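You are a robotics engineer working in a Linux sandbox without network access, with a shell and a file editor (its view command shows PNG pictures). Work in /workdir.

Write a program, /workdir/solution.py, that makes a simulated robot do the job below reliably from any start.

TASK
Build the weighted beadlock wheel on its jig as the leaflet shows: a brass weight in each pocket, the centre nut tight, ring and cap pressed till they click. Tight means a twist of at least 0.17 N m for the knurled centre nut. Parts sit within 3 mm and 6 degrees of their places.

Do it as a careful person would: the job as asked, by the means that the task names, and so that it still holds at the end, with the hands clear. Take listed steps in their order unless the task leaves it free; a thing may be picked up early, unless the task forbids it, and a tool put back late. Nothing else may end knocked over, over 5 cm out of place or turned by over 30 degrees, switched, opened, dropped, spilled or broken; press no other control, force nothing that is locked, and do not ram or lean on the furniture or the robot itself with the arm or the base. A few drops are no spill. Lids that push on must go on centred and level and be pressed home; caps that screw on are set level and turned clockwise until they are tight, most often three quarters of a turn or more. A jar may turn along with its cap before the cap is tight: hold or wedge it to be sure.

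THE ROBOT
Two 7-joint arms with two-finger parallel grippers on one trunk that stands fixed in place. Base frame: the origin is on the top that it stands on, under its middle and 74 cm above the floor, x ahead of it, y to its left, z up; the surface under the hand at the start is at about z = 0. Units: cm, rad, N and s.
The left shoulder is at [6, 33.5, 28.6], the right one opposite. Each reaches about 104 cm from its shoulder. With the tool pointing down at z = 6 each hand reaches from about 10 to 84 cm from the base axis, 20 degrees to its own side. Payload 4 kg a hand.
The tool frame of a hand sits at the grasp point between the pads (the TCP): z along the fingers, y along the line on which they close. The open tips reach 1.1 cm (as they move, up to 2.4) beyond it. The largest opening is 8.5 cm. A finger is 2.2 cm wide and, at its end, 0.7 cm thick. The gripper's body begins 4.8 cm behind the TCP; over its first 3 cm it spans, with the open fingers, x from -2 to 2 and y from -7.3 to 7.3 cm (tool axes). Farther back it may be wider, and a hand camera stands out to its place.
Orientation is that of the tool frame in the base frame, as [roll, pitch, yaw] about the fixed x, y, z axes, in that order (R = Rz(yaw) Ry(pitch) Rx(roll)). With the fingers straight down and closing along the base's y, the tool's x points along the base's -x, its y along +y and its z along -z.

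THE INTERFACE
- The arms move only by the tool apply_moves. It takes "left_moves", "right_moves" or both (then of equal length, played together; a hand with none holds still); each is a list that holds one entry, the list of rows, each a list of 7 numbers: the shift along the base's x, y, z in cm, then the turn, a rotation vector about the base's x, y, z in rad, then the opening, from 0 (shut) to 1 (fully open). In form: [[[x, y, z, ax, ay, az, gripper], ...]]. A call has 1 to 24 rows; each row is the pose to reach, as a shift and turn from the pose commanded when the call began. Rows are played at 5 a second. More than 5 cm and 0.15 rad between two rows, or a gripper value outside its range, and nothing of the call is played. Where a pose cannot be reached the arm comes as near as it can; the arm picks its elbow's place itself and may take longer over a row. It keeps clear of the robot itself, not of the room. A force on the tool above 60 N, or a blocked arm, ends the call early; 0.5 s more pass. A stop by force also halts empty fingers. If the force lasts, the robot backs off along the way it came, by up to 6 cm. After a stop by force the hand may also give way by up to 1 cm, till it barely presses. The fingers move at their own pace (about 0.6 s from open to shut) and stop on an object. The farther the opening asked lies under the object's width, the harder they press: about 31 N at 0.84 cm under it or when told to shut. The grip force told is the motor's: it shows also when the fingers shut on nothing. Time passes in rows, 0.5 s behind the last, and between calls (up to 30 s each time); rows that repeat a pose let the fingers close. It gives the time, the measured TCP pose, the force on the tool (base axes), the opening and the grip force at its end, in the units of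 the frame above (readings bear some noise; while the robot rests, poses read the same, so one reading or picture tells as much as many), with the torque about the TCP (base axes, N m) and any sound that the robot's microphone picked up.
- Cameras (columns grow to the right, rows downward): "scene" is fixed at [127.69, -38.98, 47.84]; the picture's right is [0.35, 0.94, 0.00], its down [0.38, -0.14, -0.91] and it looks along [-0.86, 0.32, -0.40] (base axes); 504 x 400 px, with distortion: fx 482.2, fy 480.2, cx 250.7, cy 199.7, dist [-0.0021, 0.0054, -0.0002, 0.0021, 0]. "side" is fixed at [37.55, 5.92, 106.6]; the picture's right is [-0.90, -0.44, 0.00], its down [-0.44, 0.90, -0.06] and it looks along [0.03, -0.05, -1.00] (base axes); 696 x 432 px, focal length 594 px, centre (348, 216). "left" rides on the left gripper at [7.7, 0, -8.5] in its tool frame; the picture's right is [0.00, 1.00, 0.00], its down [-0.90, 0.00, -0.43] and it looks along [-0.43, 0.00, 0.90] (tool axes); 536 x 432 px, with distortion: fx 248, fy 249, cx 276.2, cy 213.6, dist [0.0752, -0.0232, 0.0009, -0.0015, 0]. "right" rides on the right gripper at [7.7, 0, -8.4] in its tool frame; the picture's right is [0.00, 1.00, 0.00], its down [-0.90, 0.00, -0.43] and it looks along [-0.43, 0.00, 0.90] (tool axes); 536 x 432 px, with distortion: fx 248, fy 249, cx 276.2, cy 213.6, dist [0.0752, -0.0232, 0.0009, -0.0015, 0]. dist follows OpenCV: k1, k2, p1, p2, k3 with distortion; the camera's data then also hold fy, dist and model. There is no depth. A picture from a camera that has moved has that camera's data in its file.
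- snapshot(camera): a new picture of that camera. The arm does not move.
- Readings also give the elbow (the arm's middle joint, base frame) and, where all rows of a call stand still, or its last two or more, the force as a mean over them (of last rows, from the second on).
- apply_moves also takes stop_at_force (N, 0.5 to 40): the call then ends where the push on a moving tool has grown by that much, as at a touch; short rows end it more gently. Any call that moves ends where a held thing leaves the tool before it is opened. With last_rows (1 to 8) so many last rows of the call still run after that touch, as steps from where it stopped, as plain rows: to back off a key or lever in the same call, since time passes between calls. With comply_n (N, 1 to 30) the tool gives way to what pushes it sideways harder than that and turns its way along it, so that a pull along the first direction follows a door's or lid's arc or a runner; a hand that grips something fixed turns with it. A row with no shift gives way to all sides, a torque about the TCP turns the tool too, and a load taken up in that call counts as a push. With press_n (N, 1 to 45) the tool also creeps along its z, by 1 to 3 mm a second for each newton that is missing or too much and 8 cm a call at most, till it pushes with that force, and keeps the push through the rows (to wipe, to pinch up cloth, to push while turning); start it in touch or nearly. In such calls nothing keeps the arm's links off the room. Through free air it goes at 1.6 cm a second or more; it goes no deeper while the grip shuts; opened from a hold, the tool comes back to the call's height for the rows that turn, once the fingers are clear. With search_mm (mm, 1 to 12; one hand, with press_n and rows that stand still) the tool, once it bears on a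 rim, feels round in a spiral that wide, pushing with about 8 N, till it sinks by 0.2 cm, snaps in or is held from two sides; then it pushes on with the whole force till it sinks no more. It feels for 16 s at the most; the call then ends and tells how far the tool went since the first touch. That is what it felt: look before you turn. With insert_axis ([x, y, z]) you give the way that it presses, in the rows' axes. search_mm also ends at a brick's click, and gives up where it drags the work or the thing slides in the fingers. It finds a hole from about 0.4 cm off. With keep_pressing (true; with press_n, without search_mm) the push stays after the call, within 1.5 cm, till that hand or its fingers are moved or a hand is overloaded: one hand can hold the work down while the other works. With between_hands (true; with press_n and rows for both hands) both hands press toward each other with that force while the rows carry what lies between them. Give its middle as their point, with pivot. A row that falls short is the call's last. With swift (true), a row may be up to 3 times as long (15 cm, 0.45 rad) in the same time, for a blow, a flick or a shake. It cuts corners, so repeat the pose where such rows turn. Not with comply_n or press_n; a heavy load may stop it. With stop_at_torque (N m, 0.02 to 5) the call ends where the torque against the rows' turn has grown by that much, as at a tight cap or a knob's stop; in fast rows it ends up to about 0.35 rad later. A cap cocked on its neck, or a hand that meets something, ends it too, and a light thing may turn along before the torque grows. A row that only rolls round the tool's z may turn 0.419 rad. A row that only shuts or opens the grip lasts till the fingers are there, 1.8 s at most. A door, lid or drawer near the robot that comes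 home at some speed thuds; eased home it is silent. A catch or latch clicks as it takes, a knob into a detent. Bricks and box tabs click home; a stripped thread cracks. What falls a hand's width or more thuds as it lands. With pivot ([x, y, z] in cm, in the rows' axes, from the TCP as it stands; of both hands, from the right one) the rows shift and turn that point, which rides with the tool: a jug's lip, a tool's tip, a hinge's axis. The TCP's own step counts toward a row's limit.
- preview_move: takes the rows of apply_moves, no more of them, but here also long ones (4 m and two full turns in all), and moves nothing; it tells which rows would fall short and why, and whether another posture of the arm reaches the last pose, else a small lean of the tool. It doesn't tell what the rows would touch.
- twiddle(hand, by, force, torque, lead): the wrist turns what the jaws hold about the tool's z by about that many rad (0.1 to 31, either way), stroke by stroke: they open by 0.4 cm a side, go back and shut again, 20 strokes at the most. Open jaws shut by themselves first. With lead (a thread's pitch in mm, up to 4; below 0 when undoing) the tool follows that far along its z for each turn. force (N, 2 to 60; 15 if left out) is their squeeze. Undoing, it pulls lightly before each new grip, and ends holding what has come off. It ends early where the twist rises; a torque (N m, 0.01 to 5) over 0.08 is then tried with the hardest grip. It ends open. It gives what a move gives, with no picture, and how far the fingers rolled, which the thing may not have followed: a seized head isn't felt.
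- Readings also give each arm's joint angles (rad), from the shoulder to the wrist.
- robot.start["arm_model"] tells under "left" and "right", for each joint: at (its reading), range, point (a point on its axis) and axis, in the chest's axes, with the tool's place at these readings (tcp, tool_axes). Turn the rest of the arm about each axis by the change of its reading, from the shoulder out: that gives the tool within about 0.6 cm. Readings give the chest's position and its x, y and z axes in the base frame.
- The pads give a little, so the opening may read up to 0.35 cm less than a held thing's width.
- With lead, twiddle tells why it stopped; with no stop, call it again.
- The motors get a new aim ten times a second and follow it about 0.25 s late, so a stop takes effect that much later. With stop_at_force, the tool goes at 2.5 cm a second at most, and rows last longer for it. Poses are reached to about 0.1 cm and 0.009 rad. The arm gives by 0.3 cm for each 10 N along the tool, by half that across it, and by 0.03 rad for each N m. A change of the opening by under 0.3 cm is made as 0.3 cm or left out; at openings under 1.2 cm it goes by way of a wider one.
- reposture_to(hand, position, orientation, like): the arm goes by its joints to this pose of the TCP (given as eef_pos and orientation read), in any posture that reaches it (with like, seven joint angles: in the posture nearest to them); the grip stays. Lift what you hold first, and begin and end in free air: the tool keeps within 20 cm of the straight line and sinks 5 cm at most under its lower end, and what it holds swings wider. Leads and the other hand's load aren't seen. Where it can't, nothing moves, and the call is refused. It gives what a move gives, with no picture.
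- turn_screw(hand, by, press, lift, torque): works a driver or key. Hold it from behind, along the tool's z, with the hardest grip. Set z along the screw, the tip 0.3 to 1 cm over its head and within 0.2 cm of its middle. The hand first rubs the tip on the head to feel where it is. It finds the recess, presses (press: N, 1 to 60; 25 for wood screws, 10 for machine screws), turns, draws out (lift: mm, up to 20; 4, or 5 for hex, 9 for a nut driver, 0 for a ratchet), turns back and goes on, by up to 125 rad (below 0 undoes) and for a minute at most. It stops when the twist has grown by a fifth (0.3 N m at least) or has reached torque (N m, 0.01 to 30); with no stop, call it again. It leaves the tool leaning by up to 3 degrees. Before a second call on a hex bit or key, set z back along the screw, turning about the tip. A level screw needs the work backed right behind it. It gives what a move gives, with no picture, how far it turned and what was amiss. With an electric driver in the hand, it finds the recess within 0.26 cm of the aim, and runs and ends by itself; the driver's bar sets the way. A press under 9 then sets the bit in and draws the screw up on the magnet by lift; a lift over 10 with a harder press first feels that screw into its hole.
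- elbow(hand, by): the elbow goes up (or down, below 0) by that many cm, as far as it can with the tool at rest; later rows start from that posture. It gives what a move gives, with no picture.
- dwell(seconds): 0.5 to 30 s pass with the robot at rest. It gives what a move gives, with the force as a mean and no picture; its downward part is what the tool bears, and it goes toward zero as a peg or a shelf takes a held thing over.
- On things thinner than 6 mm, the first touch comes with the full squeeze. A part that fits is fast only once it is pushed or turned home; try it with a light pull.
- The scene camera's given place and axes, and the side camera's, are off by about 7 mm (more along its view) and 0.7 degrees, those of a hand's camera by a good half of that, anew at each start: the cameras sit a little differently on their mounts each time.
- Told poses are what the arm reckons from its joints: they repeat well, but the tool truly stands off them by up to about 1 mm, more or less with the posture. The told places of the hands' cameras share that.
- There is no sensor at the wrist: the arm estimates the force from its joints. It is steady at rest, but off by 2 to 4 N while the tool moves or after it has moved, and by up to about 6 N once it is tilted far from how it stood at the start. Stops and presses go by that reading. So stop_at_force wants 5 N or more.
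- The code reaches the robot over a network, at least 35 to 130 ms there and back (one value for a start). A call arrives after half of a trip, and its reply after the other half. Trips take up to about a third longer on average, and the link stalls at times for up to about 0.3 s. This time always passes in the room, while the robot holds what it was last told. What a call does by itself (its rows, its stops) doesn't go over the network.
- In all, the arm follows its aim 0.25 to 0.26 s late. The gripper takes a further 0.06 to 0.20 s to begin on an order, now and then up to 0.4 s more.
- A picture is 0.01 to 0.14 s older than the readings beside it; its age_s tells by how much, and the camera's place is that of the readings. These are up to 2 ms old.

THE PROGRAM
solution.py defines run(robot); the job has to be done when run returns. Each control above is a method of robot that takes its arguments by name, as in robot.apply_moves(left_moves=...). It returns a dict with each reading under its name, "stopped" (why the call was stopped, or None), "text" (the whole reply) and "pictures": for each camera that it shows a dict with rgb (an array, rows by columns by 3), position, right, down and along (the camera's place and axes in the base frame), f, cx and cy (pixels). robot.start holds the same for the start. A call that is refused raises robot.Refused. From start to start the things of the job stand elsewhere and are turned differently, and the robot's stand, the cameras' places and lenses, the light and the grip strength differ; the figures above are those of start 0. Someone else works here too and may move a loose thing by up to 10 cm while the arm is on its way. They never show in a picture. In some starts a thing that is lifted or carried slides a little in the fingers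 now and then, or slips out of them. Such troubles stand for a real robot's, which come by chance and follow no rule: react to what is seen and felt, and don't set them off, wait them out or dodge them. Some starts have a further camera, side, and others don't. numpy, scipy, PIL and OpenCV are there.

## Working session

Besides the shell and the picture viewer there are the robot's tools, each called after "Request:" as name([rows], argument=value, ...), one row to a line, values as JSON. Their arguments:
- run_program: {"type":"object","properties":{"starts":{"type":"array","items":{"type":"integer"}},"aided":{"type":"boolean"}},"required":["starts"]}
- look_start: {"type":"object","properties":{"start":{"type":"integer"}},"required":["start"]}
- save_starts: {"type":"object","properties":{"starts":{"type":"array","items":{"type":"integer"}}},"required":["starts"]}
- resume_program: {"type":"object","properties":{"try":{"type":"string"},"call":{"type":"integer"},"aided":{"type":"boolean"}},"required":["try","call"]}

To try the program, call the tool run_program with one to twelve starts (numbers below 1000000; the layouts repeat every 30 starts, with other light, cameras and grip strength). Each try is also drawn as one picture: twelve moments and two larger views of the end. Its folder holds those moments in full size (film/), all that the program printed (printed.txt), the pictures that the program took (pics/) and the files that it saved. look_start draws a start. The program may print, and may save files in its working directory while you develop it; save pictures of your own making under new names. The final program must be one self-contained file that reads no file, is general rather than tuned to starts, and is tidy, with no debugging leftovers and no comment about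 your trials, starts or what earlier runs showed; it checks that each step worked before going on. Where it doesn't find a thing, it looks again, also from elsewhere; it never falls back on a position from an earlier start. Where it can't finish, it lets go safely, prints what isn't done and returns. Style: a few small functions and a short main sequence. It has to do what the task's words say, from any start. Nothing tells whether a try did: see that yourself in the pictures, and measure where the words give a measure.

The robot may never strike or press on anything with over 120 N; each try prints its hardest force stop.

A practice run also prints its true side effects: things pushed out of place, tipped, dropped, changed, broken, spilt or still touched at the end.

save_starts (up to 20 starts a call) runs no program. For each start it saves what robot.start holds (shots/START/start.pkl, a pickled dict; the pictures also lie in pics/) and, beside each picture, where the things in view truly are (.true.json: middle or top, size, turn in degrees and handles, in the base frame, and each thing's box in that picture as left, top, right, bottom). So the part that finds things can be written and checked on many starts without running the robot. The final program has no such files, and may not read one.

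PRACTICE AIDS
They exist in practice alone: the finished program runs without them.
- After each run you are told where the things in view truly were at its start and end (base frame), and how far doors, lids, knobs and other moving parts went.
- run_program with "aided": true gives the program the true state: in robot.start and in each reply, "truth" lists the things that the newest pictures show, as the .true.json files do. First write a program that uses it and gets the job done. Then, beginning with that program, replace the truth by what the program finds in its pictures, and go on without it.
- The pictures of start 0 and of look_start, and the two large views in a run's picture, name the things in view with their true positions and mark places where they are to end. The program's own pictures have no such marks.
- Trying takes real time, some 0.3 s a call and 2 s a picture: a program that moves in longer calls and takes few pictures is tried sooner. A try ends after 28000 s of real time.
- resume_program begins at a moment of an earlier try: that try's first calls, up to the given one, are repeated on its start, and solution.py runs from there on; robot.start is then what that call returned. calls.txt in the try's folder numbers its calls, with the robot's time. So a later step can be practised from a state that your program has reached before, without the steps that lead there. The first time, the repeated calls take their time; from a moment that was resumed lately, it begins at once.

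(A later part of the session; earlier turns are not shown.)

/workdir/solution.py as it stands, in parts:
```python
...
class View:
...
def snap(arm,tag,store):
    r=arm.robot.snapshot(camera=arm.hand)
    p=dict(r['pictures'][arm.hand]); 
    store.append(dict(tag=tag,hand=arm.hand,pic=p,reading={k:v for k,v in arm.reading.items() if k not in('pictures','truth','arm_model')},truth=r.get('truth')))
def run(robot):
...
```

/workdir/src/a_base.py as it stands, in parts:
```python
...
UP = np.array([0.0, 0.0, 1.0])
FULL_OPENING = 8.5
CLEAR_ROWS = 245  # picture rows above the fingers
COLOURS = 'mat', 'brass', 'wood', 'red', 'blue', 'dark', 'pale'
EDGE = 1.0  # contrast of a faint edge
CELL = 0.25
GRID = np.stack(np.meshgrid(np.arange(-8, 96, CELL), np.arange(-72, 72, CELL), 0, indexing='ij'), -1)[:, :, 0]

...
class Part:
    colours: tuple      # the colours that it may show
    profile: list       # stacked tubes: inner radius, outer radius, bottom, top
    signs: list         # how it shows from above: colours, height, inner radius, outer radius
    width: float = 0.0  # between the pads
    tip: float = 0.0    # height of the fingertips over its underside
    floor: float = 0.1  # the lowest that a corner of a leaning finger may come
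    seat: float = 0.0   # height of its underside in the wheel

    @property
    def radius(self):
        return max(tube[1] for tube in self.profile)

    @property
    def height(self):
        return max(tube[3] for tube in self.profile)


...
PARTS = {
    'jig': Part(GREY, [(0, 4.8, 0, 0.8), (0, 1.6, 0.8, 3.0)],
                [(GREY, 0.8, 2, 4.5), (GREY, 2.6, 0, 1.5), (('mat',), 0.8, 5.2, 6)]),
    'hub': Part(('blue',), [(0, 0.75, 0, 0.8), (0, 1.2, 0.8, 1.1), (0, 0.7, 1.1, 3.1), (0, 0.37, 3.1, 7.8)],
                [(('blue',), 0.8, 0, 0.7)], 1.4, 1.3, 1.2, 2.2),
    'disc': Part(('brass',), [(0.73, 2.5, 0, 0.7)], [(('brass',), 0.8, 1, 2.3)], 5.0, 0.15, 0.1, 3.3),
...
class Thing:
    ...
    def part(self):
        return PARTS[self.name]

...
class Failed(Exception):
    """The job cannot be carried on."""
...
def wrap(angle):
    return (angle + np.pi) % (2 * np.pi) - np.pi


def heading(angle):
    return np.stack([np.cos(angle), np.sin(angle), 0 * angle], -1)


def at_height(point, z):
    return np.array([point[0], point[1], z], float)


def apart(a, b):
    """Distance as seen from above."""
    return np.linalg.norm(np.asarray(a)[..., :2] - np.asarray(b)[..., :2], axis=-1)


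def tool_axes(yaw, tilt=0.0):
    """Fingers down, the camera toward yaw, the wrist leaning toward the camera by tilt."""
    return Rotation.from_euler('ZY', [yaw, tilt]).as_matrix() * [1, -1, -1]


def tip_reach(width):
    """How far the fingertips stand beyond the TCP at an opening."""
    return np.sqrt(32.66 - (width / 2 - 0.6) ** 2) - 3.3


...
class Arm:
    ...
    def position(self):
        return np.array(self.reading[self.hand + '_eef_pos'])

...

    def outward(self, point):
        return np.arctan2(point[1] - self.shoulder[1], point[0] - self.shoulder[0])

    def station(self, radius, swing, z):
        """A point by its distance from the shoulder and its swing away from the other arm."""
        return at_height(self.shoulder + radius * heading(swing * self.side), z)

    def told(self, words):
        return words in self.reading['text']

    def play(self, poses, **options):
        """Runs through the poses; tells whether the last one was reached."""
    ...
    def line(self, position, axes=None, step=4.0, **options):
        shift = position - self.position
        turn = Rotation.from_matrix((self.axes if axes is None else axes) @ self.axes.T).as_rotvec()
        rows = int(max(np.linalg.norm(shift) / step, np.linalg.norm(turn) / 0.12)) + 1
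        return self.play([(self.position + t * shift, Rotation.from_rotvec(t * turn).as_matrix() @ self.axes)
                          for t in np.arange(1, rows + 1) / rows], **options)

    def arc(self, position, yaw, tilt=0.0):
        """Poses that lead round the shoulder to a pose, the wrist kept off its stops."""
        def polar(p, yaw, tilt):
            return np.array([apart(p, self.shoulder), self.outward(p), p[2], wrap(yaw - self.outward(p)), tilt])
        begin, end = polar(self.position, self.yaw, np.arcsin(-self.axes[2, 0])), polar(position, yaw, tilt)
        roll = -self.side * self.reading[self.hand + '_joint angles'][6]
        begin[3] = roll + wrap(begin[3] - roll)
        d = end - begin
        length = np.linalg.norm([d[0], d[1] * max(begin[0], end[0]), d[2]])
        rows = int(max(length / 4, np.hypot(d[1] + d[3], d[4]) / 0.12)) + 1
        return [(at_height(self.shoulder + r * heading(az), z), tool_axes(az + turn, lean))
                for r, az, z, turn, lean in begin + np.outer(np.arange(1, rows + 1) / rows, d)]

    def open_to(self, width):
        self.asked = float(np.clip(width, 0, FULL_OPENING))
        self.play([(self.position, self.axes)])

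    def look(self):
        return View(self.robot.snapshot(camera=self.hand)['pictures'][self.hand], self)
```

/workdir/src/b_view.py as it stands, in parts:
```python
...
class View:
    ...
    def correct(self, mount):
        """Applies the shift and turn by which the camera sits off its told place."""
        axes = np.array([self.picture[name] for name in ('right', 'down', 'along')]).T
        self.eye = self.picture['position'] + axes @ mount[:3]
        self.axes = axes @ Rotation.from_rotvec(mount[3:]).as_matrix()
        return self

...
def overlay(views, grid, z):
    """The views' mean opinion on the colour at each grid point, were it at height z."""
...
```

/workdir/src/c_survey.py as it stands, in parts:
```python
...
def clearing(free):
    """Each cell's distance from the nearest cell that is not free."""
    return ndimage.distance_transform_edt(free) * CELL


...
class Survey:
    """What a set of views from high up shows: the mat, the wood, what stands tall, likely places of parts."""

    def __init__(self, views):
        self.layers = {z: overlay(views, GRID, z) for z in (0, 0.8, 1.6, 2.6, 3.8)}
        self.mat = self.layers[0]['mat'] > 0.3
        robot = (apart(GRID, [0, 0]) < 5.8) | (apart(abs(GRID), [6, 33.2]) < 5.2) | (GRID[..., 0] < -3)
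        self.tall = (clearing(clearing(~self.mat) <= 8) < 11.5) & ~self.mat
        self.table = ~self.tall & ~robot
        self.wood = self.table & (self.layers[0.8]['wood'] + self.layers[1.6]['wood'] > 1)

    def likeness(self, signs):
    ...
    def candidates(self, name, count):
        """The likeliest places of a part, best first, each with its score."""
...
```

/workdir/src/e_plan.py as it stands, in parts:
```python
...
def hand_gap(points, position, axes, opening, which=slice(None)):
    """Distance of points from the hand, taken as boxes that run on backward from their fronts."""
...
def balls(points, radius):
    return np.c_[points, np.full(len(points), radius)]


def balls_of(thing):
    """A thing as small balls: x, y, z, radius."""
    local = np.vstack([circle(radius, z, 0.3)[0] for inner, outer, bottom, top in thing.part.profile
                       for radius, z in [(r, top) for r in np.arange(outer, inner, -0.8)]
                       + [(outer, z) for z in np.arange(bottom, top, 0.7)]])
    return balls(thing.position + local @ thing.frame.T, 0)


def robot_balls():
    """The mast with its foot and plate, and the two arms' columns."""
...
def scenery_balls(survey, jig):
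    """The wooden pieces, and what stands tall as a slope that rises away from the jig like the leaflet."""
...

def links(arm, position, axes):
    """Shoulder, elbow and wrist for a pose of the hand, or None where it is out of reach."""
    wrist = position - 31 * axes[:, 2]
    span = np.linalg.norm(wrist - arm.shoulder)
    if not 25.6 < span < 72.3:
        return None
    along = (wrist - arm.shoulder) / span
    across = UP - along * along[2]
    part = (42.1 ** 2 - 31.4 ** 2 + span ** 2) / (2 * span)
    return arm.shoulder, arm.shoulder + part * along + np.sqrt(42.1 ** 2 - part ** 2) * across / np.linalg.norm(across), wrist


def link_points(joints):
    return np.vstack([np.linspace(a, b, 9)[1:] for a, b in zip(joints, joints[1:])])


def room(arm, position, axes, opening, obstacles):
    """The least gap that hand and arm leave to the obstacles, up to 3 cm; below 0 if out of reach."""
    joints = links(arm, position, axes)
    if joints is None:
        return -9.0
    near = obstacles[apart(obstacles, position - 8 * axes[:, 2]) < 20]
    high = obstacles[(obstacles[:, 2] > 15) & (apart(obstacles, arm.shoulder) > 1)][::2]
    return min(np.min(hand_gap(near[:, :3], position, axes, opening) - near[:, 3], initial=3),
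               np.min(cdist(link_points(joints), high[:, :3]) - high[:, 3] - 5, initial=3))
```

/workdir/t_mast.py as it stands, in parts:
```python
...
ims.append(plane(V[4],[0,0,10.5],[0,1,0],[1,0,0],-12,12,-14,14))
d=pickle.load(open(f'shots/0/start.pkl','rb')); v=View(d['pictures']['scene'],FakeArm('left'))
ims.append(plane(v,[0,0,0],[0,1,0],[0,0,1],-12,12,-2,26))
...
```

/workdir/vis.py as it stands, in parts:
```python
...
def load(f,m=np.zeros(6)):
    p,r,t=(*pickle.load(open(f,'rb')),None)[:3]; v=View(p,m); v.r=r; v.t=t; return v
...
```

```bash
cd /workdir && python3 - <<'E'
s=open('src/a_base.py').read()
a=s.index("    def arc(self"); b=s.index("    def open_to")
s=s[:a]+'''    def route(self, position, yaw, tilt=0.0, height=0.0):
        """Poses that rise to a height, swing round the shoulder and come down, the wrist kept off its stops."""
        def polar(p, yaw, tilt):
            return np.array([apart(p, self.shoulder), self.outward(p), p[2], wrap(yaw - self.outward(p)), tilt])
        begin, end = polar(self.position, self.yaw, self.tilt), polar(position, yaw, tilt)
        roll = -self.side * self.reading[self.hand + '_joint angles'][6]
        begin[3] = roll + wrap(begin[3] - roll)
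        marks = np.array([begin, begin, end, end])
        marks[1:3, 2] = np.maximum(marks[1:3, 2], height)
        poses = []
        for start, d in zip(marks, np.diff(marks, axis=0)):
            length = np.linalg.norm([d[0], d[1] * max(begin[0], end[0]), d[2]])
            rows = int(np.ceil(max(length / 3, np.hypot(d[1] + d[3], d[4]) / 0.12)))
            poses += [(at_height(self.shoulder + r * heading(az), z), tool_axes(az + turn, lean))
                      for r, az, z, turn, lean in np.linspace(start, start + d, rows + 1)]
        return poses[1:]

'''+s[b:]
s=s.replace('''    def outward(self''','''    @property
    def tilt(self):
        return np.arcsin(-self.axes[2, 0])

    def outward(self''')
open('src/a_base.py','w').write(s)
s=open('src/e_plan.py').read()
a=s.index("def room(")
s=s[:a]+'''def room(arm, position, axes, opening, obstacles, load=None):
    """The least gap that hand, load and arm leave to the obstacles, up to 3 cm; below 0 if out of reach."""
    joints = links(arm, position, axes)
    if joints is None:
        return -9.0
    near = obstacles[apart(obstacles, position - 8 * axes[:, 2]) < 20]
    high = obstacles[(obstacles[:, 2] > 15) & (apart(obstacles, arm.shoulder) > 1)][::2]
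    gaps = [hand_gap(near[:, :3], position, axes, opening) - near[:, 3],
            cdist(link_points(joints), high[:, :3]) - high[:, 3] - 5]
    if load:
        under = position + axes @ load.position
        gaps.append(np.maximum(apart(near, under) - load.part.radius, under[2] - near[:, 2]) - near[:, 3])
    return min(np.min(gap, initial=3) for gap in gaps)

'''
open('src/e_plan.py','w').write(s)
E
cat > src/f_bench.py <<'E'

# ---------------------------------------------------------------- the bench

class Bench:
    """The two arms and what is known of the table."""

    def __init__(self, robot):
        self.arms = [Arm(robot, 'left'), Arm(robot, 'right')]
        self.survey, self.jig, self.scenery = None, None, robot_balls()
        self.loose, self.built = [], []

    def other(self, arm):
        return self.arms[arm is self.arms[0]]

    def parking(self, arm):
        """Out to the side where the mat goes on; else a wall may be there, and the arm points ahead."""
        aside = arm.station(34, 0.8, 36)
        return aside if self.survey and self.survey.shows_mat(aside) else arm.station(34, 0.0, 36)

    def obstacles(self, arm, but=None):
        idle = self.other(arm)
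        place = self.parking(idle)
        joints = *links(idle, place, tool_axes(0)), place + 3 * UP
        return np.vstack([self.scenery, balls(link_points(joints), 6)]
                         + [balls_of(thing) for thing in self.loose + self.built if thing is not but])

    def park(self, arm):
        place = self.parking(arm)
        if np.linalg.norm(arm.position - place) > 2:
            self.swing(arm, place, arm.outward(place))

    def travel(self, arm, position, yaw, tilt=0.0, load=None):
        self.park(self.other(arm))
        self.swing(arm, position, yaw, tilt, load)

    def swing(self, arm, position, yaw, tilt=0.0, load=None):
        """Goes to a pose by the lowest way that is clear."""
        obstacles, best = self.obstacles(arm), (0, None)
        for height in (0, 12, 17, 22, 28, 35):
            poses = arm.route(position, yaw, tilt, height)
            gaps = [room(arm, *pose, arm.opening, obstacles, load) for pose in poses]
            best = max(best, (min(gaps) + 1.5 - min(gaps[0], gaps[-1], 1.5), poses), key=lambda way: way[0])
            if best[0] > 1.4:
                break
        if best[1] is None or not arm.play(best[1]):
            raise Failed(f'the {arm.hand} arm found no way to {position.round()}')

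    def overview(self, shift=0.0):
        """Views from high up, farther out only where the nearer ones show the mat."""
        views = []
        for arm in self.arms:
            for radius, swing, turns in STATIONS:
                place = arm.station(radius, swing, 33)
                if len(turns) == 3 or Survey(views, heights=[0]).shows_mat(place):
                    for turn in turns:
                        self.travel(arm, place, arm.outward(place) + turn + shift)
                        views.append(arm.look())
        return views

    def take_stock(self, views):
        self.survey = Survey(views)
        if self.jig is None:
            self.jig = self.survey.candidates('jig', 1)[0].position
        self.scenery = np.vstack([robot_balls(), scenery_balls(self.survey, self.jig)])

    def calibrate(self, arm):
        obstacles, views = self.obstacles(arm), []
        for turn in (-2.4, -0.8, 0.8, 2.4):
            yaw = arm.outward(self.jig) + turn
            for back, aside, z in ((0, 0, 11), (6, 5 * np.sign(turn), 15)):
                places = [self.jig + tool_axes(yaw) @ [-back, -aside, -z - more] for more in range(0, 20, 2)]
                for place in [p for p in places if room(arm, p, tool_axes(yaw), arm.opening, obstacles) > 1.5][:1]:
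                    self.travel(arm, place, yaw)
                    views.append(arm.look())
        arm.mount, arm.jig, error = calibrate(arm, views, self.jig)
        return error

    def viewpoint(self, thing, arms, turn):
        """A free pose from which a thing shows well, the wrist turned about as asked."""
        options = [(6 * abs(tilt) + 0.3 * distance + 2 * abs(t - turn) + 0.02 * apart(arm.shoulder, thing.position),
                    arm, arm.outward(thing.position) + t, tilt, distance)
                   for arm in arms for t in np.arange(-2.4, 2.5, 0.3) for tilt in (0, -0.25, 0.25, -0.5, 0.5)
                   for distance in (7, 10, 14, 19, 25)]
        obstacles = {arm: self.obstacles(arm) for arm in arms}
        for _, arm, yaw, tilt, distance in sorted(options, key=lambda option: option[0]):
            axes = tool_axes(yaw, tilt)
            place = at_height(thing.middle, 3) - axes @ [2, 0, distance]
            if room(arm, place, axes, arm.opening, obstacles[arm]) > 1.5:
                return arm, place, yaw, tilt
        raise Failed(f'the {thing.name} is out of reach')

    def close_views(self, thing):
        arm, views = self.viewpoint(thing, self.arms, 0)[0], []
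        for turn in np.array([-2, 0, 2]) * np.sign(wrap(arm.outward(arm.position) - arm.yaw) or 1):
            self.travel(*self.viewpoint(thing, [arm], turn))
            views.append(arm.look())
        return views

E
python3 - <<'E'
s=open('/workdir/src/c_survey.py').read()
s=s.replace('''    def __init__(self, views):
        self.layers = {z: overlay(views, GRID, z) for z in (0, 0.8, 1.6, 2.6, 3.8)}
        self.mat = self.layers[0]['mat'] > 0.3
        robot = (apart(GRID, [0, 0]) < 5.8) | (apart(abs(GRID), [6, 33.2]) < 5.2) | (GRID[..., 0] < -3)
        self.tall = (clearing(clearing(~self.mat) <= 8) < 11.5) & ~self.mat
        self.table = ~self.tall & ~robot
        self.wood = self.table & (self.layers[0.8]['wood'] + self.layers[1.6]['wood'] > 1)
''','''    def __init__(self, views, heights=(0, 0.8, 1.6, 2.6, 3.8)):
        self.layers = {z: overlay(views, GRID, z) for z in heights}
        self.mat = self.layers[0]['mat'] > 0.3
        robot = (apart(GRID, [0, 0]) < 5.8) | (apart(abs(GRID), [6, 33.2]) < 5.2) | (GRID[..., 0] < -3)
        self.tall = (clearing(clearing(~self.mat) <= 8) < 11.5) & ~self.mat
        self.table = ~self.tall & ~robot

    @property
    def wood(self):
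        return self.table & (self.layers[0.8]['wood'] + self.layers[1.6]['wood'] > 0.8)

    def shows_mat(self, place):
        return self.mat[apart(GRID, place) < 8].mean() > 0.4
''')
open('/workdir/src/c_survey.py','w').write(s)
s=open('/workdir/src/a_base.py').read()
s=s.replace("CELL = 0.25\n","STATIONS = ((31, -1.0, (-1.6, 0, 1.6)), (36, -0.4, (2.1, 0, -2.1)),  # radius, swing, turns of the wrist\n            (31, 0.5, (-1.6, 1.6)), (60, -0.55, (1.6, -1.6)))\nCELL = 0.25\n")
open('/workdir/src/a_base.py','w').write(s)
E
cat > dev_hook.py <<'E'

import sys,pickle,traceback
NM={'hex hub':'hub','brass disc':'disc','inner rim':'inner rim','trail tyre':'tyre','retaining plate':'plate','spoked outer rim':'outer rim','brass weight':'weight','beadlock ring':'ring','knurled centre nut':'nut','hub cap':'cap','leaflet':'leaflet','weight block':'block','ring rest':'rest'}
LOG=[]; TAG=['']; TRUTH={}
def _look(self):
    r=self.robot.snapshot(camera=self.hand); p=dict(r['pictures'][self.hand]); v=View(p,self); v.index=len(LOG); v.truth=r.get('truth')
    LOG.append(dict(tag=TAG[0],hand=self.hand,jpg=cv2.imencode('.png',p['rgb'])[1],pic={k:x for k,x in p.items() if k!='rgb'},pose=v.hand,truth=r.get('truth'),time=self.reading['time_s']))
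    for t in r.get('truth') or []: TRUTH[(NM[t['name']],tuple(t['centre']))]=t
    return v
Arm.look=_look
def dev_start():
    sys.stdout=open('log.txt','w',buffering=1); np.set_printoptions(precision=2,suppress=True,linewidth=200)
def dev_end(bench):
    pickle.dump(dict(views=LOG,mount={a.hand:a.mount for a in bench.arms},jig={a.hand:a.jig for a in bench.arms}),open('views.pkl','wb'))
E
cat > dev_collect.py <<'E'
def run(robot):
    dev_start(); B=Bench(robot)
    try:
        for a in B.arms: a.asked=4; a.line(at_height(a.position,34))
        for a in sorted(B.arms,key=lambda a:-a.side*a.position[1]): a.play(a.route(B.parking(a),0))
        TAG[0]='survey'; V=B.overview(); B.take_stock(V); print('jig',B.jig,len(V))
        T=[(n,np.array(c),t) for (n,c),t in TRUTH.items() if n in PARTS]
        B.built=[Thing('jig',B.jig)]; B.loose=[Thing(n,c-UP*PARTS[n].height/2) for n,c,t in T]
        for a in B.arms[::-1]:
            TAG[0]='cal'; e=B.calibrate(a); print(a.hand,a.mount*[1,1,1,57,57,57],a.jig,e)
        for v in V: v.correct(v.arm.mount)
        B.take_stock(V)
        for i,t in sorted(enumerate(B.loose),key=lambda it:it[1].position[1]):
            TAG[0]=f'close {t.name} {i} {t.position[0]:.2f} {t.position[1]:.2f} {t.position[2]:.2f}'
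            try:
                W=B.close_views(t); print(TAG[0],W[0].arm.hand,[(round(float(np.linalg.norm(w.eye-t.position))),round(float(np.arcsin(-w.hand[1][2,0])),1)) for w in W])
            except Failed as e: print(TAG[0],'FAILED',e,[a.reading['text'][-300:] for a in B.arms if a.told('out of reach') or a.reading['stopped']])
    except Exception: print(traceback.format_exc())
    dev_end(B)
E
cat src/*.py dev_hook.py dev_collect.py > solution.py
```

```text
(no output)
```

Request:
run_program(starts=[24,0], aided=true)

```text
start 24: the program ran to its end; ended at 392 s after 167 calls; force stops 0; side effects: none; picture: runs/019_start24/film.png
truly, at the start (base frame, cm): hex hub middle [34.4, -45.4, 3.9], turned 101.0 degrees; brass disc middle [14.6, -23.1, 0.4], turned 133.0 degrees; inner rim middle [28.5, -3.9, 0.9], turned 119.0 degrees; trail tyre middle [26.9, 15.9, 1.9], turned -112.0 degrees; retaining plate middle [13.0, -14.1, 0.6], turned -176.0 degrees; spoked outer rim middle [30.1, -54.5, 0.6], turned 63.0 degrees; brass weight middle [22.3, -25.7, 1.1], turned 156.0 degrees; brass weight middle [21.4, -8.3, 0.5], turned 169.0 degrees; brass weight middle [6.7, 17.7, 1.1], turned -130.0 degrees; brass weight middle [17.0, 16.0, 1.1], turned 141.0 degrees; brass weight middle [30.8, -19.0, 1.1], turned 115.0 degrees; brass weight middle [5.7, -4.5, 1.1], turned -122.0 degrees; beadlock ring middle [28.5, -34.8, 2.5], turned -104.0 degrees; knurled centre nut middle [15.8, -40.1, 0.8], turned -82.0 degrees; hub cap middle [4.8, -20.4, 0.6], turned -89.0 degrees; leaflet middle [51.0, -10.8, 13.3], turned -75.0 degrees
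truly, at the end (base frame, cm): hex hub middle [34.4, -45.4, 3.9], turned 101.0 degrees; brass disc middle [14.6, -23.1, 0.4], turned 133.0 degrees; inner rim middle [28.5, -3.9, 0.9], turned 119.0 degrees; trail tyre middle [26.9, 15.9, 1.9], turned -112.0 degrees; retaining plate middle [13.0, -14.1, 0.6], turned -176.0 degrees; spoked outer rim middle [30.1, -54.5, 0.6], turned 63.0 degrees; brass weight middle [22.3, -25.7, 1.1], turned 156.0 degrees; brass weight middle [21.4, -8.3, 0.5], turned 169.0 degrees; brass weight middle [6.7, 17.7, 1.1], turned -130.0 degrees; brass weight middle [17.0, 16.0, 1.1], turned 141.0 degrees; brass weight middle [30.8, -19.0, 1.1], turned 115.0 degrees; brass weight middle [5.7, -4.5, 1.1], turned -122.0 degrees; beadlock ring middle [28.5, -34.8, 2.5], turned -104.0 degrees; knurled centre nut middle [15.8, -40.1, 0.8], turned -82.0 degrees; hub cap middle [4.8, -20.4, 0.6], turned -89.0 degrees; weight block middle [19.2, 1.0, 0.6], turned -90.0 degrees

start 0: the program ran to its end; ended at 361 s after 172 calls; force stops 0; side effects: none; picture: runs/019_start0/film.png
truly, at the start (base frame, cm): hex hub middle [52.6, 4.6, 3.9], turned -30.0 degrees; brass disc middle [65.4, -4.1, 0.4], turned -108.0 degrees; inner rim middle [32.1, -28.4, 0.9], turned 116.0 degrees; trail tyre middle [22.0, 17.3, 1.9], turned 94.0 degrees; retaining plate middle [50.5, -19.6, 0.6], turned 31.0 degrees; spoked outer rim middle [56.8, -4.8, 0.6], turned 74.0 degrees; brass weight middle [33.1, -18.5, 1.1], turned 110.0 degrees; brass weight middle [22.1, 0.6, 1.1], turned 46.0 degrees; brass weight middle [40.6, 5.1, 1.1], turned 126.0 degrees; brass weight middle [37.1, -12.2, 1.1], turned 152.0 degrees; brass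 weight middle [9.4, -0.5, 1.1], turned -153.0 degrees; brass weight middle [48.1, -3.6, 1.9], turned -44.0 degrees; beadlock ring middle [68.4, 7.5, 2.5], turned -6.0 degrees; knurled centre nut middle [64.4, -10.4, 0.8], turned -125.0 degrees; hub cap middle [84.7, 5.8, 0.6], turned -149.0 degrees; leaflet middle [55.8, 25.5, 13.3], turned -6.0 degrees
truly, at the end (base frame, cm): hex hub middle [52.6, 4.6, 3.9], turned -30.0 degrees; brass disc middle [65.4, -4.1, 0.4], turned -108.0 degrees; inner rim middle [32.1, -28.4, 0.9], turned 116.0 degrees; trail tyre middle [22.0, 17.3, 1.9], turned 94.0 degrees; retaining plate middle [50.5, -19.6, 0.6], turned 31.0 degrees; spoked outer rim middle [56.8, -4.8, 0.6], turned 74.0 degrees; brass weight middle [33.1, -18.5, 1.1], turned 110.0 degrees; brass weight middle [22.1, 0.6, 1.1], turned 46.0 degrees; brass weight middle [40.6, 5.1, 1.1], turned 126.0 degrees; brass weight middle [37.1, -12.2, 1.1], turned 152.0 degrees; brass weight middle [9.4, -0.5, 1.1], turned -153.0 degrees; brass weight middle [48.1, -3.6, 1.9], turned -44.0 degrees; beadlock ring middle [68.4, 7.5, 2.5], turned -6.0 degrees; knurled centre nut middle [64.4, -10.4, 0.8], turned -125.0 degrees; hub cap middle [84.7, 5.8, 0.6], turned -149.0 degrees; weight block middle [29.0, -5.8, 0.6], turned 0.0 degrees
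```

```bash
cd /workdir; cat runs/019*/log.txt | cut -c1-420
```

```text
jig [45.   -4.25  0.  ] 16
right [ 0.1   0.18  0.48  0.25  0.19 -0.22] [45.03 -4.43  0.  ] 0.15096389182406647
left [-0.3  -0.29 -0.21  0.04 -0.08  0.31] [45.03 -4.49  0.  ] 0.15481905563233858
close inner rim 2 32.10 -28.40 0.00 right [(19, 0.0), (19, -0.0), (19, -0.0)]
close plate 4 50.50 -19.60 0.05 right [(19, 0.0), (19, 0.0), (19, -0.0)]
close weight 6 33.10 -18.50 0.00 right [(19, -0.0), (19, 0.0), (19, -0.0)]
close weight 9 37.10 -12.20 0.00 right [(19, 0.0), (19, 0.0), (19, 0.0)]
close nut 13 64.40 -10.40 0.05 right [(19, -0.0), (19, 0.0), (19, -0.0)]
close outer rim 5 56.80 -4.80 -0.03 right [(19, 0.0), (19, -0.0), (19, -0.0)]
close disc 1 65.40 -4.10 0.05 right [(19, -0.0), (19, 0.0), (19, -0.0)]
close weight 11 48.10 -3.60 0.80 right [(18, -0.0), (18, -0.0), (18, 0.0)]
close weight 10 9.40 -0.50 0.00 right [(26, -0.0), (26, -0.0), (22, -0.0)]
close weight 7 22.10 0.60 0.00 left [(20, -0.0), (20, -0.0), (20, 0.0)]
close hub 0 52.60 4.60 0.00 left [(20, -0.0), (20, 0.0), (20, 0.0)]
close weight 8 40.60 5.10 0.00 left [(20, -0.0), (20, 0.0), (20, 0.0)]
close cap 14 84.70 5.80 0.05 FAILED the left arm found no way to [80.  7.  8.] [": 4.05\nright_grasp_force: 0.1\nright_joint angles: [-0.785, 0.129, -0.883, 1.602, 0.101, 1.457, -0.105]\nright_elbow: [8.91, -37.0, 70.39]\nleft joints allow a turn about the tool's z of: [5.236, -0.873]\nchest position: [0.01, 0.01, 28.59]\nchest axes: [[1.0, 0.0, 0.0], [0.0, 1.0, 0.0], [0.0, 0.0, 1.0]]"]
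close ring 12 68.40 7.50 2.25 left [(17, -0.0), (18, -0.0), (17, -0.0)]
close tyre 3 22.00 17.30 0.00 right [(19, 0.0), (19, -0.0), (19, 0.0)]
jig [ 21.25 -15.     0.  ] 16
right [ 0.37  0.55  0.66 -0.32 -0.21  0.43] [ 20.55 -15.05   0.  ] 0.18891540166212256
left [0.68 0.35 0.08 0.4  0.42 0.02] [ 20.43 -15.04   0.  ] 0.2255328570516565
close outer rim 5 30.10 -54.50 -0.03 right [(19, 0.0), (19, -0.0), (19, 0.0)]
close hub 0 34.40 -45.40 0.00 right [(19, -0.0), (19, 0.0), (19, 0.0)]
close nut 13 15.80 -40.10 0.05 right [(22, -0.2), (18, 0.5), (19, -0.5)]
close ring 12 28.50 -34.80 2.25 right [(17, 0.0), (19, -0.0), (17, 0.0)]
close weight 6 22.30 -25.70 0.00 left [(19, 0.3), (19, -0.0), (19, 0.0)]
close disc 1 14.60 -23.10 0.05 left [(19, -0.2), (20, -0.3), (19, 0.3)]
close cap 14 4.80 -20.40 0.05 left [(22, 0.2), (20, -0.3), (19, 0.3)]
close weight 10 30.80 -19.00 0.00 right [(19, -0.0), (19, 0.0), (19, -0.0)]
close plate 4 13.00 -14.10 0.05 left [(19, -0.0), (19, 0.0), (19, -0.0)]
close weight 7 21.40 -8.30 -0.60 FAILED the right arm found no way to [23. -8. 10.] ["t of reach, approached as far as the arm can: row 10 (row 10: joint 1 at its end (1 is at the shoulder); short by 2.0 cm and 0.122 rad)\nright joints allow a turn about the tool's z of: [4.014, -2.094]\nchest position: [-0.0, -0.0, 28.57]\nchest axes: [[1.0, 0.0, 0.0], [0.0, 1.0, 0.0], [0.0, 0.0, 1.0]]"]
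close weight 11 5.70 -4.50 0.00 FAILED the right arm found no way to [ 7. -3. 17.] ["out of reach, approached as far as the arm can: row 2 (row 2: joint 1 at its end (1 is at the shoulder); short by 2.9 cm and 0.105 rad)\nright joints allow a turn about the tool's z of: [4.014, -2.094]\nchest position: [-0.0, -0.0, 28.57]\nchest axes: [[1.0, 0.0, 0.0], [0.0, 1.0, 0.0], [0.0, 0.0, 1.0]]"]
close inner rim 2 28.50 -3.90 0.00 FAILED the right arm found no way to [30. -4. 10.] ["out of reach, approached as far as the arm can: row 2 (row 2: joint 1 at its end (1 is at the shoulder); short by 2.4 cm and 0.017 rad)\nright joints allow a turn about the tool's z of: [4.014, -2.094]\nchest position: [-0.0, -0.0, 28.57]\nchest axes: [[1.0, 0.0, 0.0], [0.0, 1.0, 0.0], [0.0, 0.0, 1.0]]"]
close tyre 3 26.90 15.90 0.00 left [(19, 0.0), (20, -0.0), (19, -0.0)]
close weight 9 17.00 16.00 0.00 FAILED the right arm found no way to [15. 17. 10.] ["out of reach, approached as far as the arm can: row 5 (row 5: joint 1 at its end (1 is at the shoulder); short by 2.6 cm and 0.017 rad)\nright joints allow a turn about the tool's z of: [0.873, -5.236]\nchest position: [-0.0, -0.0, 28.57]\nchest axes: [[1.0, 0.0, 0.0], [0.0, 1.0, 0.0], [0.0, 0.0, 1.0]]"]
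close weight 8 6.70 17.70 0.00 FAILED the left arm found no way to [ 7. 18. 10.] [": 4.03\nright_grasp_force: 0.0\nright_joint angles: [1.302, -0.763, 1.155, 1.641, 0.703, 1.798, -0.883]\nright_elbow: [-0.7, -60.79, 59.38]\nleft joints allow a turn about the tool's z of: [6.283, -0.524]\nchest position: [-0.0, -0.0, 28.57]\nchest axes: [[1.0, 0.0, 0.0], [0.0, 1.0, 0.0], [0.0, 0.0, 1.0]]"]
```

```bash
cd /workdir && python3 - <<'E'
import pickle
d=pickle.load(open('shots/0/start.pkl','rb')); print(d['arm_model']['right']['range'],d['arm_model']['right']['axis'])
s=open('src/a_base.py').read()
a=s.index("    def route(self"); b=s.index("    def open_to")
s=s[:a]+'''    def route(self, position, yaw, tilt=0.0, height=0.0):
        """Poses that back off to a height, swing the wrist round the shoulder and come in along the fingers."""
        def polar(place, yaw, tilt, height):
            place = backed_off(place, tool_axes(yaw, tilt), max(height - place[2], 0))
            wrist = place - WRIST * tool_axes(yaw, tilt)[:, 2]
            return [apart(wrist, self.shoulder), self.outward(wrist), place[2], wrap(yaw - self.outward(wrist)), tilt]

        def pose(radius, swing, z, turn, tilt):
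            axes = tool_axes(swing + turn, tilt)
            return at_height(self.shoulder + radius * heading(swing) + WRIST * axes[:, 2], z), axes

        here, there = (self.position, self.yaw, self.tilt), (position, yaw, tilt)
        marks = np.array([polar(*here, 0), polar(*here, height), polar(*there, height), polar(*there, 0)])
        roll = -self.side * self.reading[self.hand + '_joint angles'][6]
        marks[:2, 3] = roll + wrap(marks[:2, 3] - roll)
        poses = []
        for begin, end in zip(marks, marks[1:]):
            d = abs(end - begin)
            length = np.linalg.norm([d[0], d[1] * max(begin[0], end[0]), d[2]])
            length += WRIST * np.hypot(d[4], (d[1] + d[3]) * max(abs(begin[4]), abs(end[4])))
            rows = int(np.ceil(max(length / 3, np.hypot(d[1] + d[3], d[4]) / 0.13)))
            poses += [pose(*mark) for mark in np.linspace(begin, end, rows + 1)]
        return poses[1:]

'''+s[b:]
s=s.replace('''def tip_reach(''','''def backed_off(position, axes, rise):
    return position + axes[:, 2] * rise / axes[2, 2]


def tip_reach(''')
s=s.replace("FULL_OPENING = 8.5\n","FULL_OPENING = 8.5\nWRIST = 31.0  # behind the TCP\n")
open('src/a_base.py','w').write(s)
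s=open('src/e_plan.py').read()
s=s.replace('''    wrist = position - 31 * axes[:, 2]
    span = np.linalg.norm(wrist - arm.shoulder)
    if not 25.6 < span < 72.3:
''','''    wrist = position - WRIST * axes[:, 2]
    span = np.linalg.norm(wrist - arm.shoulder)
    if apart(wrist, arm.shoulder) < 25.6 - slack or span > 71.5 + slack:
''').replace("def links(arm, position, axes):","def links(arm, position, axes, slack=0.0):")
s=s.replace("def room(arm, position, axes, opening, obstacles, load=None):","def room(arm, position, axes, opening, obstacles, load=None, slack=0.0):").replace("joints = links(arm, position, axes)\n","joints = links(arm, position, axes, slack)\n")
open('src/e_plan.py','w').write(s)
s=open('src/f_bench.py').read()
s=s.replace("arm.opening, obstacles, load) for pose","arm.opening, obstacles, load, slack=1) for pose")
s=s.replace("""            if room(arm, place, axes, arm.opening, obstacles[arm]) > 1.5:""","""            if arm.can_turn(place, yaw, tilt) and room(arm, place, axes, arm.opening, obstacles[arm]) > 1.5:""")
open('src/f_bench.py','w').write(s)
s=open('src/a_base.py').read()
s=s.replace('''    def told(self''','''    def can_turn(self, position, yaw, tilt):
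        """Whether the last joint stays well off its stops at a pose."""
        return abs(wrap(yaw - self.outward(position - WRIST * tool_axes(yaw, tilt)[:, 2]))) < 2.55

    def told(self''')
open('src/a_base.py','w').write(s)
s=open('dev_hook.py').read()
s+='''
import time
TIMES={}
class Timed:
    def __init__(s,r): s._r=r; s.start=r.start; s.Refused=r.Refused; s.t0=time.time()
    def __getattr__(s,n):
        f=getattr(s._r,n)
        def g(**k):
            t=time.time()
            try: return f(**k)
            finally: e=TIMES.setdefault(n,[0,0]); e[0]+=1; e[1]+=time.time()-t
        return g
    def report(s): print('wall',round(time.time()-s.t0),{k:(n,round(t)) for k,(n,t) in TIMES.items()},'cpu',round(time.process_time()))
'''
open('dev_hook.py','w').write(s)
s=open('dev_collect.py').read()
s=s.replace("dev_start(); B=Bench(robot)","dev_start(); robot=Timed(robot); B=Bench(robot)").replace("    dev_end(B)","    dev_end(B); robot.report()")
s=s.replace("[a.reading['text'][-300:] for a in B.arms if a.told('out of reach') or a.reading['stopped']]","[(a.reading[a.hand+'_joint angles'],[l for l in a.reading['text'].split(chr(10)) if 'reach' in l or 'stop' in l]) for a in B.arms]")
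s=s.replace("c-UP*PARTS[n].height/2)","c-UP*min(c[2],PARTS[n].height/2))")
open('dev_collect.py','w').write(s)
E
cat src/*.py dev_hook.py dev_collect.py > solution.py
```

```text
[[-3.05433, 3.05433], [-2.19911, 2.19911], [-3.05433, 3.05433], [0.03491, 2.53073], [-3.05433, 3.05433], [-2.04204, 2.04204], [-3.05433, 3.05433]] [[0.0, 0.0, 1.0], [0.1145, 0.9934, 0.0], [-0.3297, 0.038, -0.9433], [-0.5554, 0.8002, 0.2263], [-0.7671, -0.5981, 0.232], [-0.6149, 0.7886, -0.0001], [-0.0006, -0.0004, 1.0]]
```

Request:
run_program(starts=[54,30,25,7], aided=true)

```text
start 54: the program ran to its end; ended at 399 s after 171 calls; force stops 0; side effects: none; picture: runs/020_start54/film.png
truly, at the start (base frame, cm): hex hub middle [34.4, -45.4, 3.9], turned 101.0 degrees; brass disc middle [14.6, -23.1, 0.4], turned 133.0 degrees; inner rim middle [28.5, -3.9, 0.9], turned 119.0 degrees; trail tyre middle [26.9, 15.9, 1.9], turned -112.0 degrees; retaining plate middle [13.0, -14.1, 0.6], turned -176.0 degrees; spoked outer rim middle [30.1, -54.5, 0.6], turned 63.0 degrees; brass weight middle [22.3, -25.7, 1.1], turned 156.0 degrees; brass weight middle [21.4, -8.3, 0.5], turned 169.0 degrees; brass weight middle [6.7, 17.7, 1.1], turned -130.0 degrees; brass weight middle [17.0, 16.0, 1.1], turned 141.0 degrees; brass weight middle [30.8, -19.0, 1.1], turned 115.0 degrees; brass weight middle [5.7, -4.5, 1.1], turned -122.0 degrees; beadlock ring middle [28.5, -34.8, 2.5], turned -104.0 degrees; knurled centre nut middle [15.8, -40.1, 0.8], turned -82.0 degrees; hub cap middle [4.8, -20.4, 0.6], turned -89.0 degrees; leaflet middle [51.0, -10.8, 13.3], turned -75.0 degrees
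truly, at the end (base frame, cm): hex hub middle [34.4, -45.4, 3.9], turned 101.0 degrees; brass disc middle [14.6, -23.1, 0.4], turned 133.0 degrees; inner rim middle [28.5, -3.9, 0.9], turned 119.0 degrees; trail tyre middle [23.6, 23.2, 1.9], turned -108.0 degrees; retaining plate middle [13.0, -14.1, 0.6], turned -176.0 degrees; spoked outer rim middle [30.1, -54.5, 0.6], turned 63.0 degrees; brass weight middle [22.3, -25.7, 1.1], turned 156.0 degrees; brass weight middle [21.4, -8.3, 0.5], turned 169.0 degrees; brass weight middle [6.7, 17.7, 1.1], turned -130.0 degrees; brass weight middle [17.0, 16.0, 1.1], turned 141.0 degrees; brass weight middle [30.8, -19.0, 1.1], turned 115.0 degrees; brass weight middle [5.7, -4.5, 1.1], turned -122.0 degrees; beadlock ring middle [28.5, -34.8, 2.5], turned -104.0 degrees; knurled centre nut middle [15.8, -40.1, 0.8], turned -82.0 degrees; hub cap middle [4.8, -20.4, 0.6], turned -89.0 degrees; weight block middle [19.2, 1.0, 0.6], turned -90.0 degrees

start 30: the program ran to its end; ended at 372 s after 177 calls; force stops 0; side effects: none; picture: runs/020_start30/film.png
truly, at the start (base frame, cm): hex hub middle [52.6, 4.6, 3.9], turned -30.0 degrees; brass disc middle [65.4, -4.1, 0.4], turned -108.0 degrees; inner rim middle [32.1, -28.4, 0.9], turned 116.0 degrees; trail tyre middle [22.0, 17.3, 1.9], turned 94.0 degrees; retaining plate middle [50.5, -19.6, 0.6], turned 31.0 degrees; spoked outer rim middle [56.8, -4.8, 0.6], turned 74.0 degrees; brass weight middle [33.1, -18.5, 1.1], turned 110.0 degrees; brass weight middle [22.1, 0.6, 1.1], turned 46.0 degrees; brass weight middle [40.6, 5.1, 1.1], turned 126.0 degrees; brass weight middle [37.1, -12.2, 1.1], turned 152.0 degrees; brass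 weight middle [9.4, -0.5, 1.1], turned -153.0 degrees; brass weight middle [48.1, -3.6, 1.9], turned -44.0 degrees; beadlock ring middle [68.4, 7.5, 2.5], turned -6.0 degrees; knurled centre nut middle [64.4, -10.4, 0.8], turned -125.0 degrees; hub cap middle [84.7, 5.8, 0.6], turned -149.0 degrees; leaflet middle [55.8, 25.5, 13.3], turned -6.0 degrees
truly, at the end (base frame, cm): hex hub middle [52.6, 4.6, 3.9], turned -30.0 degrees; brass disc middle [65.4, -4.1, 0.4], turned -108.0 degrees; inner rim middle [32.1, -28.4, 0.9], turned 116.0 degrees; trail tyre middle [22.0, 17.3, 1.9], turned 94.0 degrees; retaining plate middle [50.5, -19.6, 0.6], turned 31.0 degrees; spoked outer rim middle [56.8, -4.8, 0.6], turned 74.0 degrees; brass weight middle [33.1, -18.5, 1.1], turned 110.0 degrees; brass weight middle [22.1, 0.6, 1.1], turned 46.0 degrees; brass weight middle [40.6, 5.1, 1.1], turned 126.0 degrees; brass weight middle [37.1, -12.2, 1.1], turned 152.0 degrees; brass weight middle [9.4, -0.5, 1.1], turned -153.0 degrees; brass weight middle [48.1, -3.6, 1.9], turned -44.0 degrees; beadlock ring middle [68.4, 7.5, 2.5], turned -6.0 degrees; knurled centre nut middle [64.4, -10.4, 0.8], turned -125.0 degrees; hub cap middle [84.7, 5.8, 0.6], turned -149.0 degrees; weight block middle [29.0, -5.8, 0.6], turned 0.0 degrees

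start 25: the program ran to its end; ended at 106 s after 44 calls; force stops 0; side effects: none; picture: runs/020_start25/film.png
truly, at the start (base frame, cm): hex hub middle [24.1, -31.3, 3.9], turned -56.0 degrees; brass disc middle [20.1, -10.6, 0.4], turned -78.0 degrees; inner rim middle [15.7, 0.1, 0.9], turned 93.0 degrees; trail tyre middle [35.0, 29.9, 1.9], turned -16.0 degrees; retaining plate middle [16.2, 28.9, 0.6], turned 99.0 degrees; spoked outer rim middle [8.1, -43.5, 0.6], turned -58.0 degrees; brass weight middle [26.0, -18.6, 1.1], turned 89.0 degrees; brass weight middle [31.1, 17.9, 1.1], turned 71.0 degrees; brass weight middle [35.0, 2.9, 1.1], turned -95.0 degrees; brass weight middle [22.8, 32.1, 1.1], turned 10.0 degrees; brass weight middle [39.8, 13.5, 1.1], turned -163.0 degrees; brass weight middle [20.3, -9.2, 1.8], turned -125.0 degrees; beadlock ring middle [37.2, -26.1, 2.5], turned -89.0 degrees; knurled centre nut middle [30.7, -9.2, 0.8], turned -155.0 degrees; hub cap middle [28.3, 0.9, 0.6], turned -17.0 degrees; ring rest middle [37.2, -21.9, 1.1], turned -89.0 degrees
truly, at the end (base frame, cm): hex hub middle [24.1, -31.3, 3.9], turned -56.0 degrees; brass disc middle [20.1, -10.6, 0.4], turned -78.0 degrees; inner rim middle [15.7, 0.1, 0.9], turned 93.0 degrees; trail tyre middle [35.0, 29.9, 1.9], turned -16.0 degrees; retaining plate middle [16.2, 28.9, 0.6], turned 99.0 degrees; spoked outer rim middle [8.1, -43.5, 0.6], turned -58.0 degrees; brass weight middle [26.0, -18.6, 1.1], turned 89.0 degrees; brass weight middle [31.1, 17.9, 1.1], turned 71.0 degrees; brass weight middle [35.0, 2.9, 1.1], turned -95.0 degrees; brass weight middle [22.8, 32.1, 1.1], turned 10.0 degrees; brass weight middle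 [39.8, 13.5, 1.1], turned -163.0 degrees; brass weight middle [20.3, -9.2, 1.8], turned -125.0 degrees; beadlock ring middle [37.2, -26.1, 2.5], turned -89.0 degrees; knurled centre nut middle [30.7, -9.2, 0.8], turned -155.0 degrees; hub cap middle [28.3, 0.9, 0.6], turned -17.0 degrees; ring rest middle [37.2, -21.9, 1.1], turned -89.0 degrees

start 7: the program ran to its end; ended at 442 s after 190 calls; force stops 0; side effects: none; picture: runs/020_start7/film.png
truly, at the start (base frame, cm): hex hub middle [11.8, 3.2, 3.9], turned -8.0 degrees; brass disc middle [21.3, -42.0, 0.4], turned 51.0 degrees; inner rim middle [32.4, -1.7, 0.9], turned 135.0 degrees; trail tyre middle [31.1, 21.2, 1.9], turned -88.0 degrees; retaining plate middle [32.8, 11.2, 0.6], turned 11.0 degrees; spoked outer rim middle [8.5, -20.1, 0.6], turned 11.0 degrees; brass weight middle [24.5, 31.9, 1.1], turned 172.0 degrees; brass weight middle [20.6, 35.1, 1.1], turned -166.0 degrees; brass weight middle [7.1, 8.9, 1.1], turned -73.0 degrees; brass weight middle [35.0, -19.0, 1.1], turned 47.0 degrees; brass weight middle [11.7, -2.7, 1.1], turned -126.0 degrees; brass weight middle [7.2, 1.5, 1.1], turned 134.0 degrees; beadlock ring middle [29.4, -24.3, 2.5], turned -92.0 degrees; knurled centre nut middle [18.0, -30.9, 0.8], turned 124.0 degrees; hub cap middle [34.9, -36.7, 0.6], turned 154.0 degrees; leaflet middle [51.1, -0.8, 13.3], turned -94.0 degrees
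truly, at the end (base frame, cm): hex hub middle [11.8, 3.2, 3.9], turned -8.0 degrees; brass disc middle [21.3, -42.0, 0.4], turned 51.0 degrees; inner rim middle [32.4, -1.7, 0.9], turned 135.0 degrees; trail tyre middle [31.1, 21.2, 1.9], turned -88.0 degrees; retaining plate middle [32.8, 11.2, 0.6], turned 11.0 degrees; spoked outer rim middle [8.5, -20.1, 0.6], turned 11.0 degrees; brass weight middle [24.5, 31.9, 1.1], turned 172.0 degrees; brass weight middle [20.6, 35.1, 1.1], turned -166.0 degrees; brass weight middle [7.1, 8.9, 1.1], turned -73.0 degrees; brass weight middle [35.0, -19.0, 1.1], turned 47.0 degrees; brass weight middle [11.7, -2.7, 1.1], turned -126.0 degrees; brass weight middle [7.2, 1.5, 1.1], turned 134.0 degrees; beadlock ring middle [29.4, -24.3, 2.5], turned -92.0 degrees; knurled centre nut middle [18.0, -30.9, 0.8], turned 124.0 degrees; hub cap middle [34.9, -36.7, 0.6], turned 154.0 degrees; weight block middle [19.2, 11.0, 0.6], turned -90.0 degrees
```

```bash
cd /workdir; for d in runs/020*; do echo $d; grep -v "(19, -*0.0), (19, -*0.0), (19, -*0.0)" $d/log.txt | cut -c1-420; done
```

```text
runs/020_start25
jig [25.75 -5.    0.  ] 16
Traceback (most recent call last):
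  File "solution.py", line 689, in run
    TAG[0]='cal'; e=B.calibrate(a); print(a.hand,a.mount*[1,1,1,57,57,57],a.jig,e)
                    ~~~~~~~~~~~^^^
  File "solution.py", line 627, in calibrate
    self.travel(arm, place, yaw)
    ~~~~~~~~~~~^^^^^^^^^^^^^^^^^
  File "solution.py", line 588, in travel
    self.swing(arm, position, yaw, tilt, load)
    ~~~~~~~~~~^^^^^^^^^^^^^^^^^^^^^^^^^^^^^^^^
  File "solution.py", line 600, in swing
    raise Failed(f'the {arm.hand} arm found no way to {position.round()}')
<run_path>.Failed: the right arm found no way to [26. -5. 11.]

wall 91 {'apply_moves': (28, 70), 'snapshot': (16, 17)} cpu 4
runs/020_start30
jig [44.75 -4.5   0.  ] 16
right [ 0.1   0.61 -0.69 -0.29  0.51  0.4 ] [45.01 -4.46  0.  ] 0.11822357373631873
left [-0.04  0.39  0.25  0.2  -0.48 -0.42] [45.03 -4.51  0.  ] 0.1197507303514653
close inner rim 2 32.10 -28.40 0.00 right [(20, -0.0), (20, 0.3), (20, 0.0)]
close plate 4 50.50 -19.60 0.05 right [(20, -0.0), (20, 0.0), (20, 0.0)]
close weight 6 33.10 -18.50 0.00 right [(20, -0.0), (20, -0.0), (20, 0.0)]
close weight 9 37.10 -12.20 0.00 right [(20, -0.0), (20, 0.0), (20, 0.0)]
close nut 13 64.40 -10.40 0.05 right [(20, -0.0), (20, -0.0), (20, 0.0)]
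close outer rim 5 56.80 -4.80 0.00 right [(20, 0.0), (20, 0.0), (20, -0.0)]
close disc 1 65.40 -4.10 0.05 right [(20, 0.0), (20, 0.0), (20, -0.0)]
close weight 10 9.40 -0.50 0.00 right [(27, -0.0), (27, -0.0), (23, 0.0)]
close cap 14 84.70 5.80 0.05 left [(19, -0.5), (19, -0.5), (19, -0.5)]
close ring 12 68.40 7.50 2.25 left [(17, -0.0), (17, 0.0), (17, -0.0)]
close tyre 3 22.00 17.30 0.00 right [(20, -0.0), (20, 0.0), (20, 0.0)]
wall 508 {'apply_moves': (100, 381), 'snapshot': (77, 118)} cpu 12
runs/020_start54
jig [ 20.75 -15.     0.  ] 16
right [ 0.15  0.32  0.45 -0.26  0.03  0.03] [ 20.53 -14.97   0.  ] 0.10492395328734262
left [-0.13  0.21 -0.43  0.22  0.44  0.04] [ 20.56 -14.99   0.  ] 0.13242159296252873
close nut 13 15.80 -40.10 0.05 right [(18, 0.5), (18, 0.5), (18, 0.5)]
close ring 12 28.50 -34.80 2.25 left [(18, 0.2), (18, -0.0), (18, -0.2)]
close weight 6 22.30 -25.70 0.00 left [(20, -0.0), (20, -0.0), (20, 0.3)]
close disc 1 14.60 -23.10 0.05 FAILED the left arm found no way to [ 18. -24.   9.] [([1.625, 0.634, 0.311, 1.796, -0.391, 0.515, 0.344], []), ([-0.714, 0.066, 0.101, 1.618, -0.007, 1.456, 0.023], [])]
close cap 14 4.80 -20.40 0.05 left [(22, 0.3), (20, -0.3), (19, 0.2)]
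close plate 4 13.00 -14.10 0.05 left [(20, -0.0), (20, -0.0), (20, -0.0)]
close weight 11 5.70 -4.50 0.00 right [(19, 0.0), (19, -0.0), (26, 0.0)]
close weight 8 6.70 17.70 0.00 right [(19, -0.0), (19, -0.3), (19, -0.0)]
wall 535 {'apply_moves': (101, 408), 'snapshot': (70, 117)} cpu 12
runs/020_start7
jig [20.5 -5.   0. ] 16
right [ 0.23  0.06  0.13  0.41 -0.55 -0.04] [20.41 -4.97  0.  ] 0.1431896814972095
left [-0.1   0.48  0.1  -0.17  0.14 -0.15] [20.42 -4.99  0.  ] 0.1426072746949422
close disc 1 21.30 -42.00 0.05 right [(22, -0.2), (22, 0.3), (22, -0.3)]
close nut 13 18.00 -30.90 0.05 right [(19, 0.5), (18, 0.5), (18, 0.5)]
close ring 12 29.40 -24.30 2.25 left [(17, 0.0), (17, -0.0), (17, 0.0)]
close outer rim 5 8.50 -20.10 0.00 left [(19, 0.3), (20, -0.2), (20, -0.3)]
close weight 10 11.70 -2.70 0.00 right [(19, 0.0), (22, -0.0), (19, 0.2)]
close weight 11 7.20 1.50 0.00 left [(26, 0.0), (26, -0.0), (26, 0.3)]
close hub 0 11.80 3.20 0.00 left [(22, -0.0), (22, 0.0), (19, -0.0)]
close weight 6 24.50 31.90 0.00 left [(19, -0.2), (19, 0.3), (19, -0.3)]
close weight 7 20.60 35.10 0.00 left [(19, 0.5), (19, 0.5), (19, 0.5)]
wall 612 {'apply_moves': (115, 483), 'snapshot': (75, 118)} cpu 13
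```

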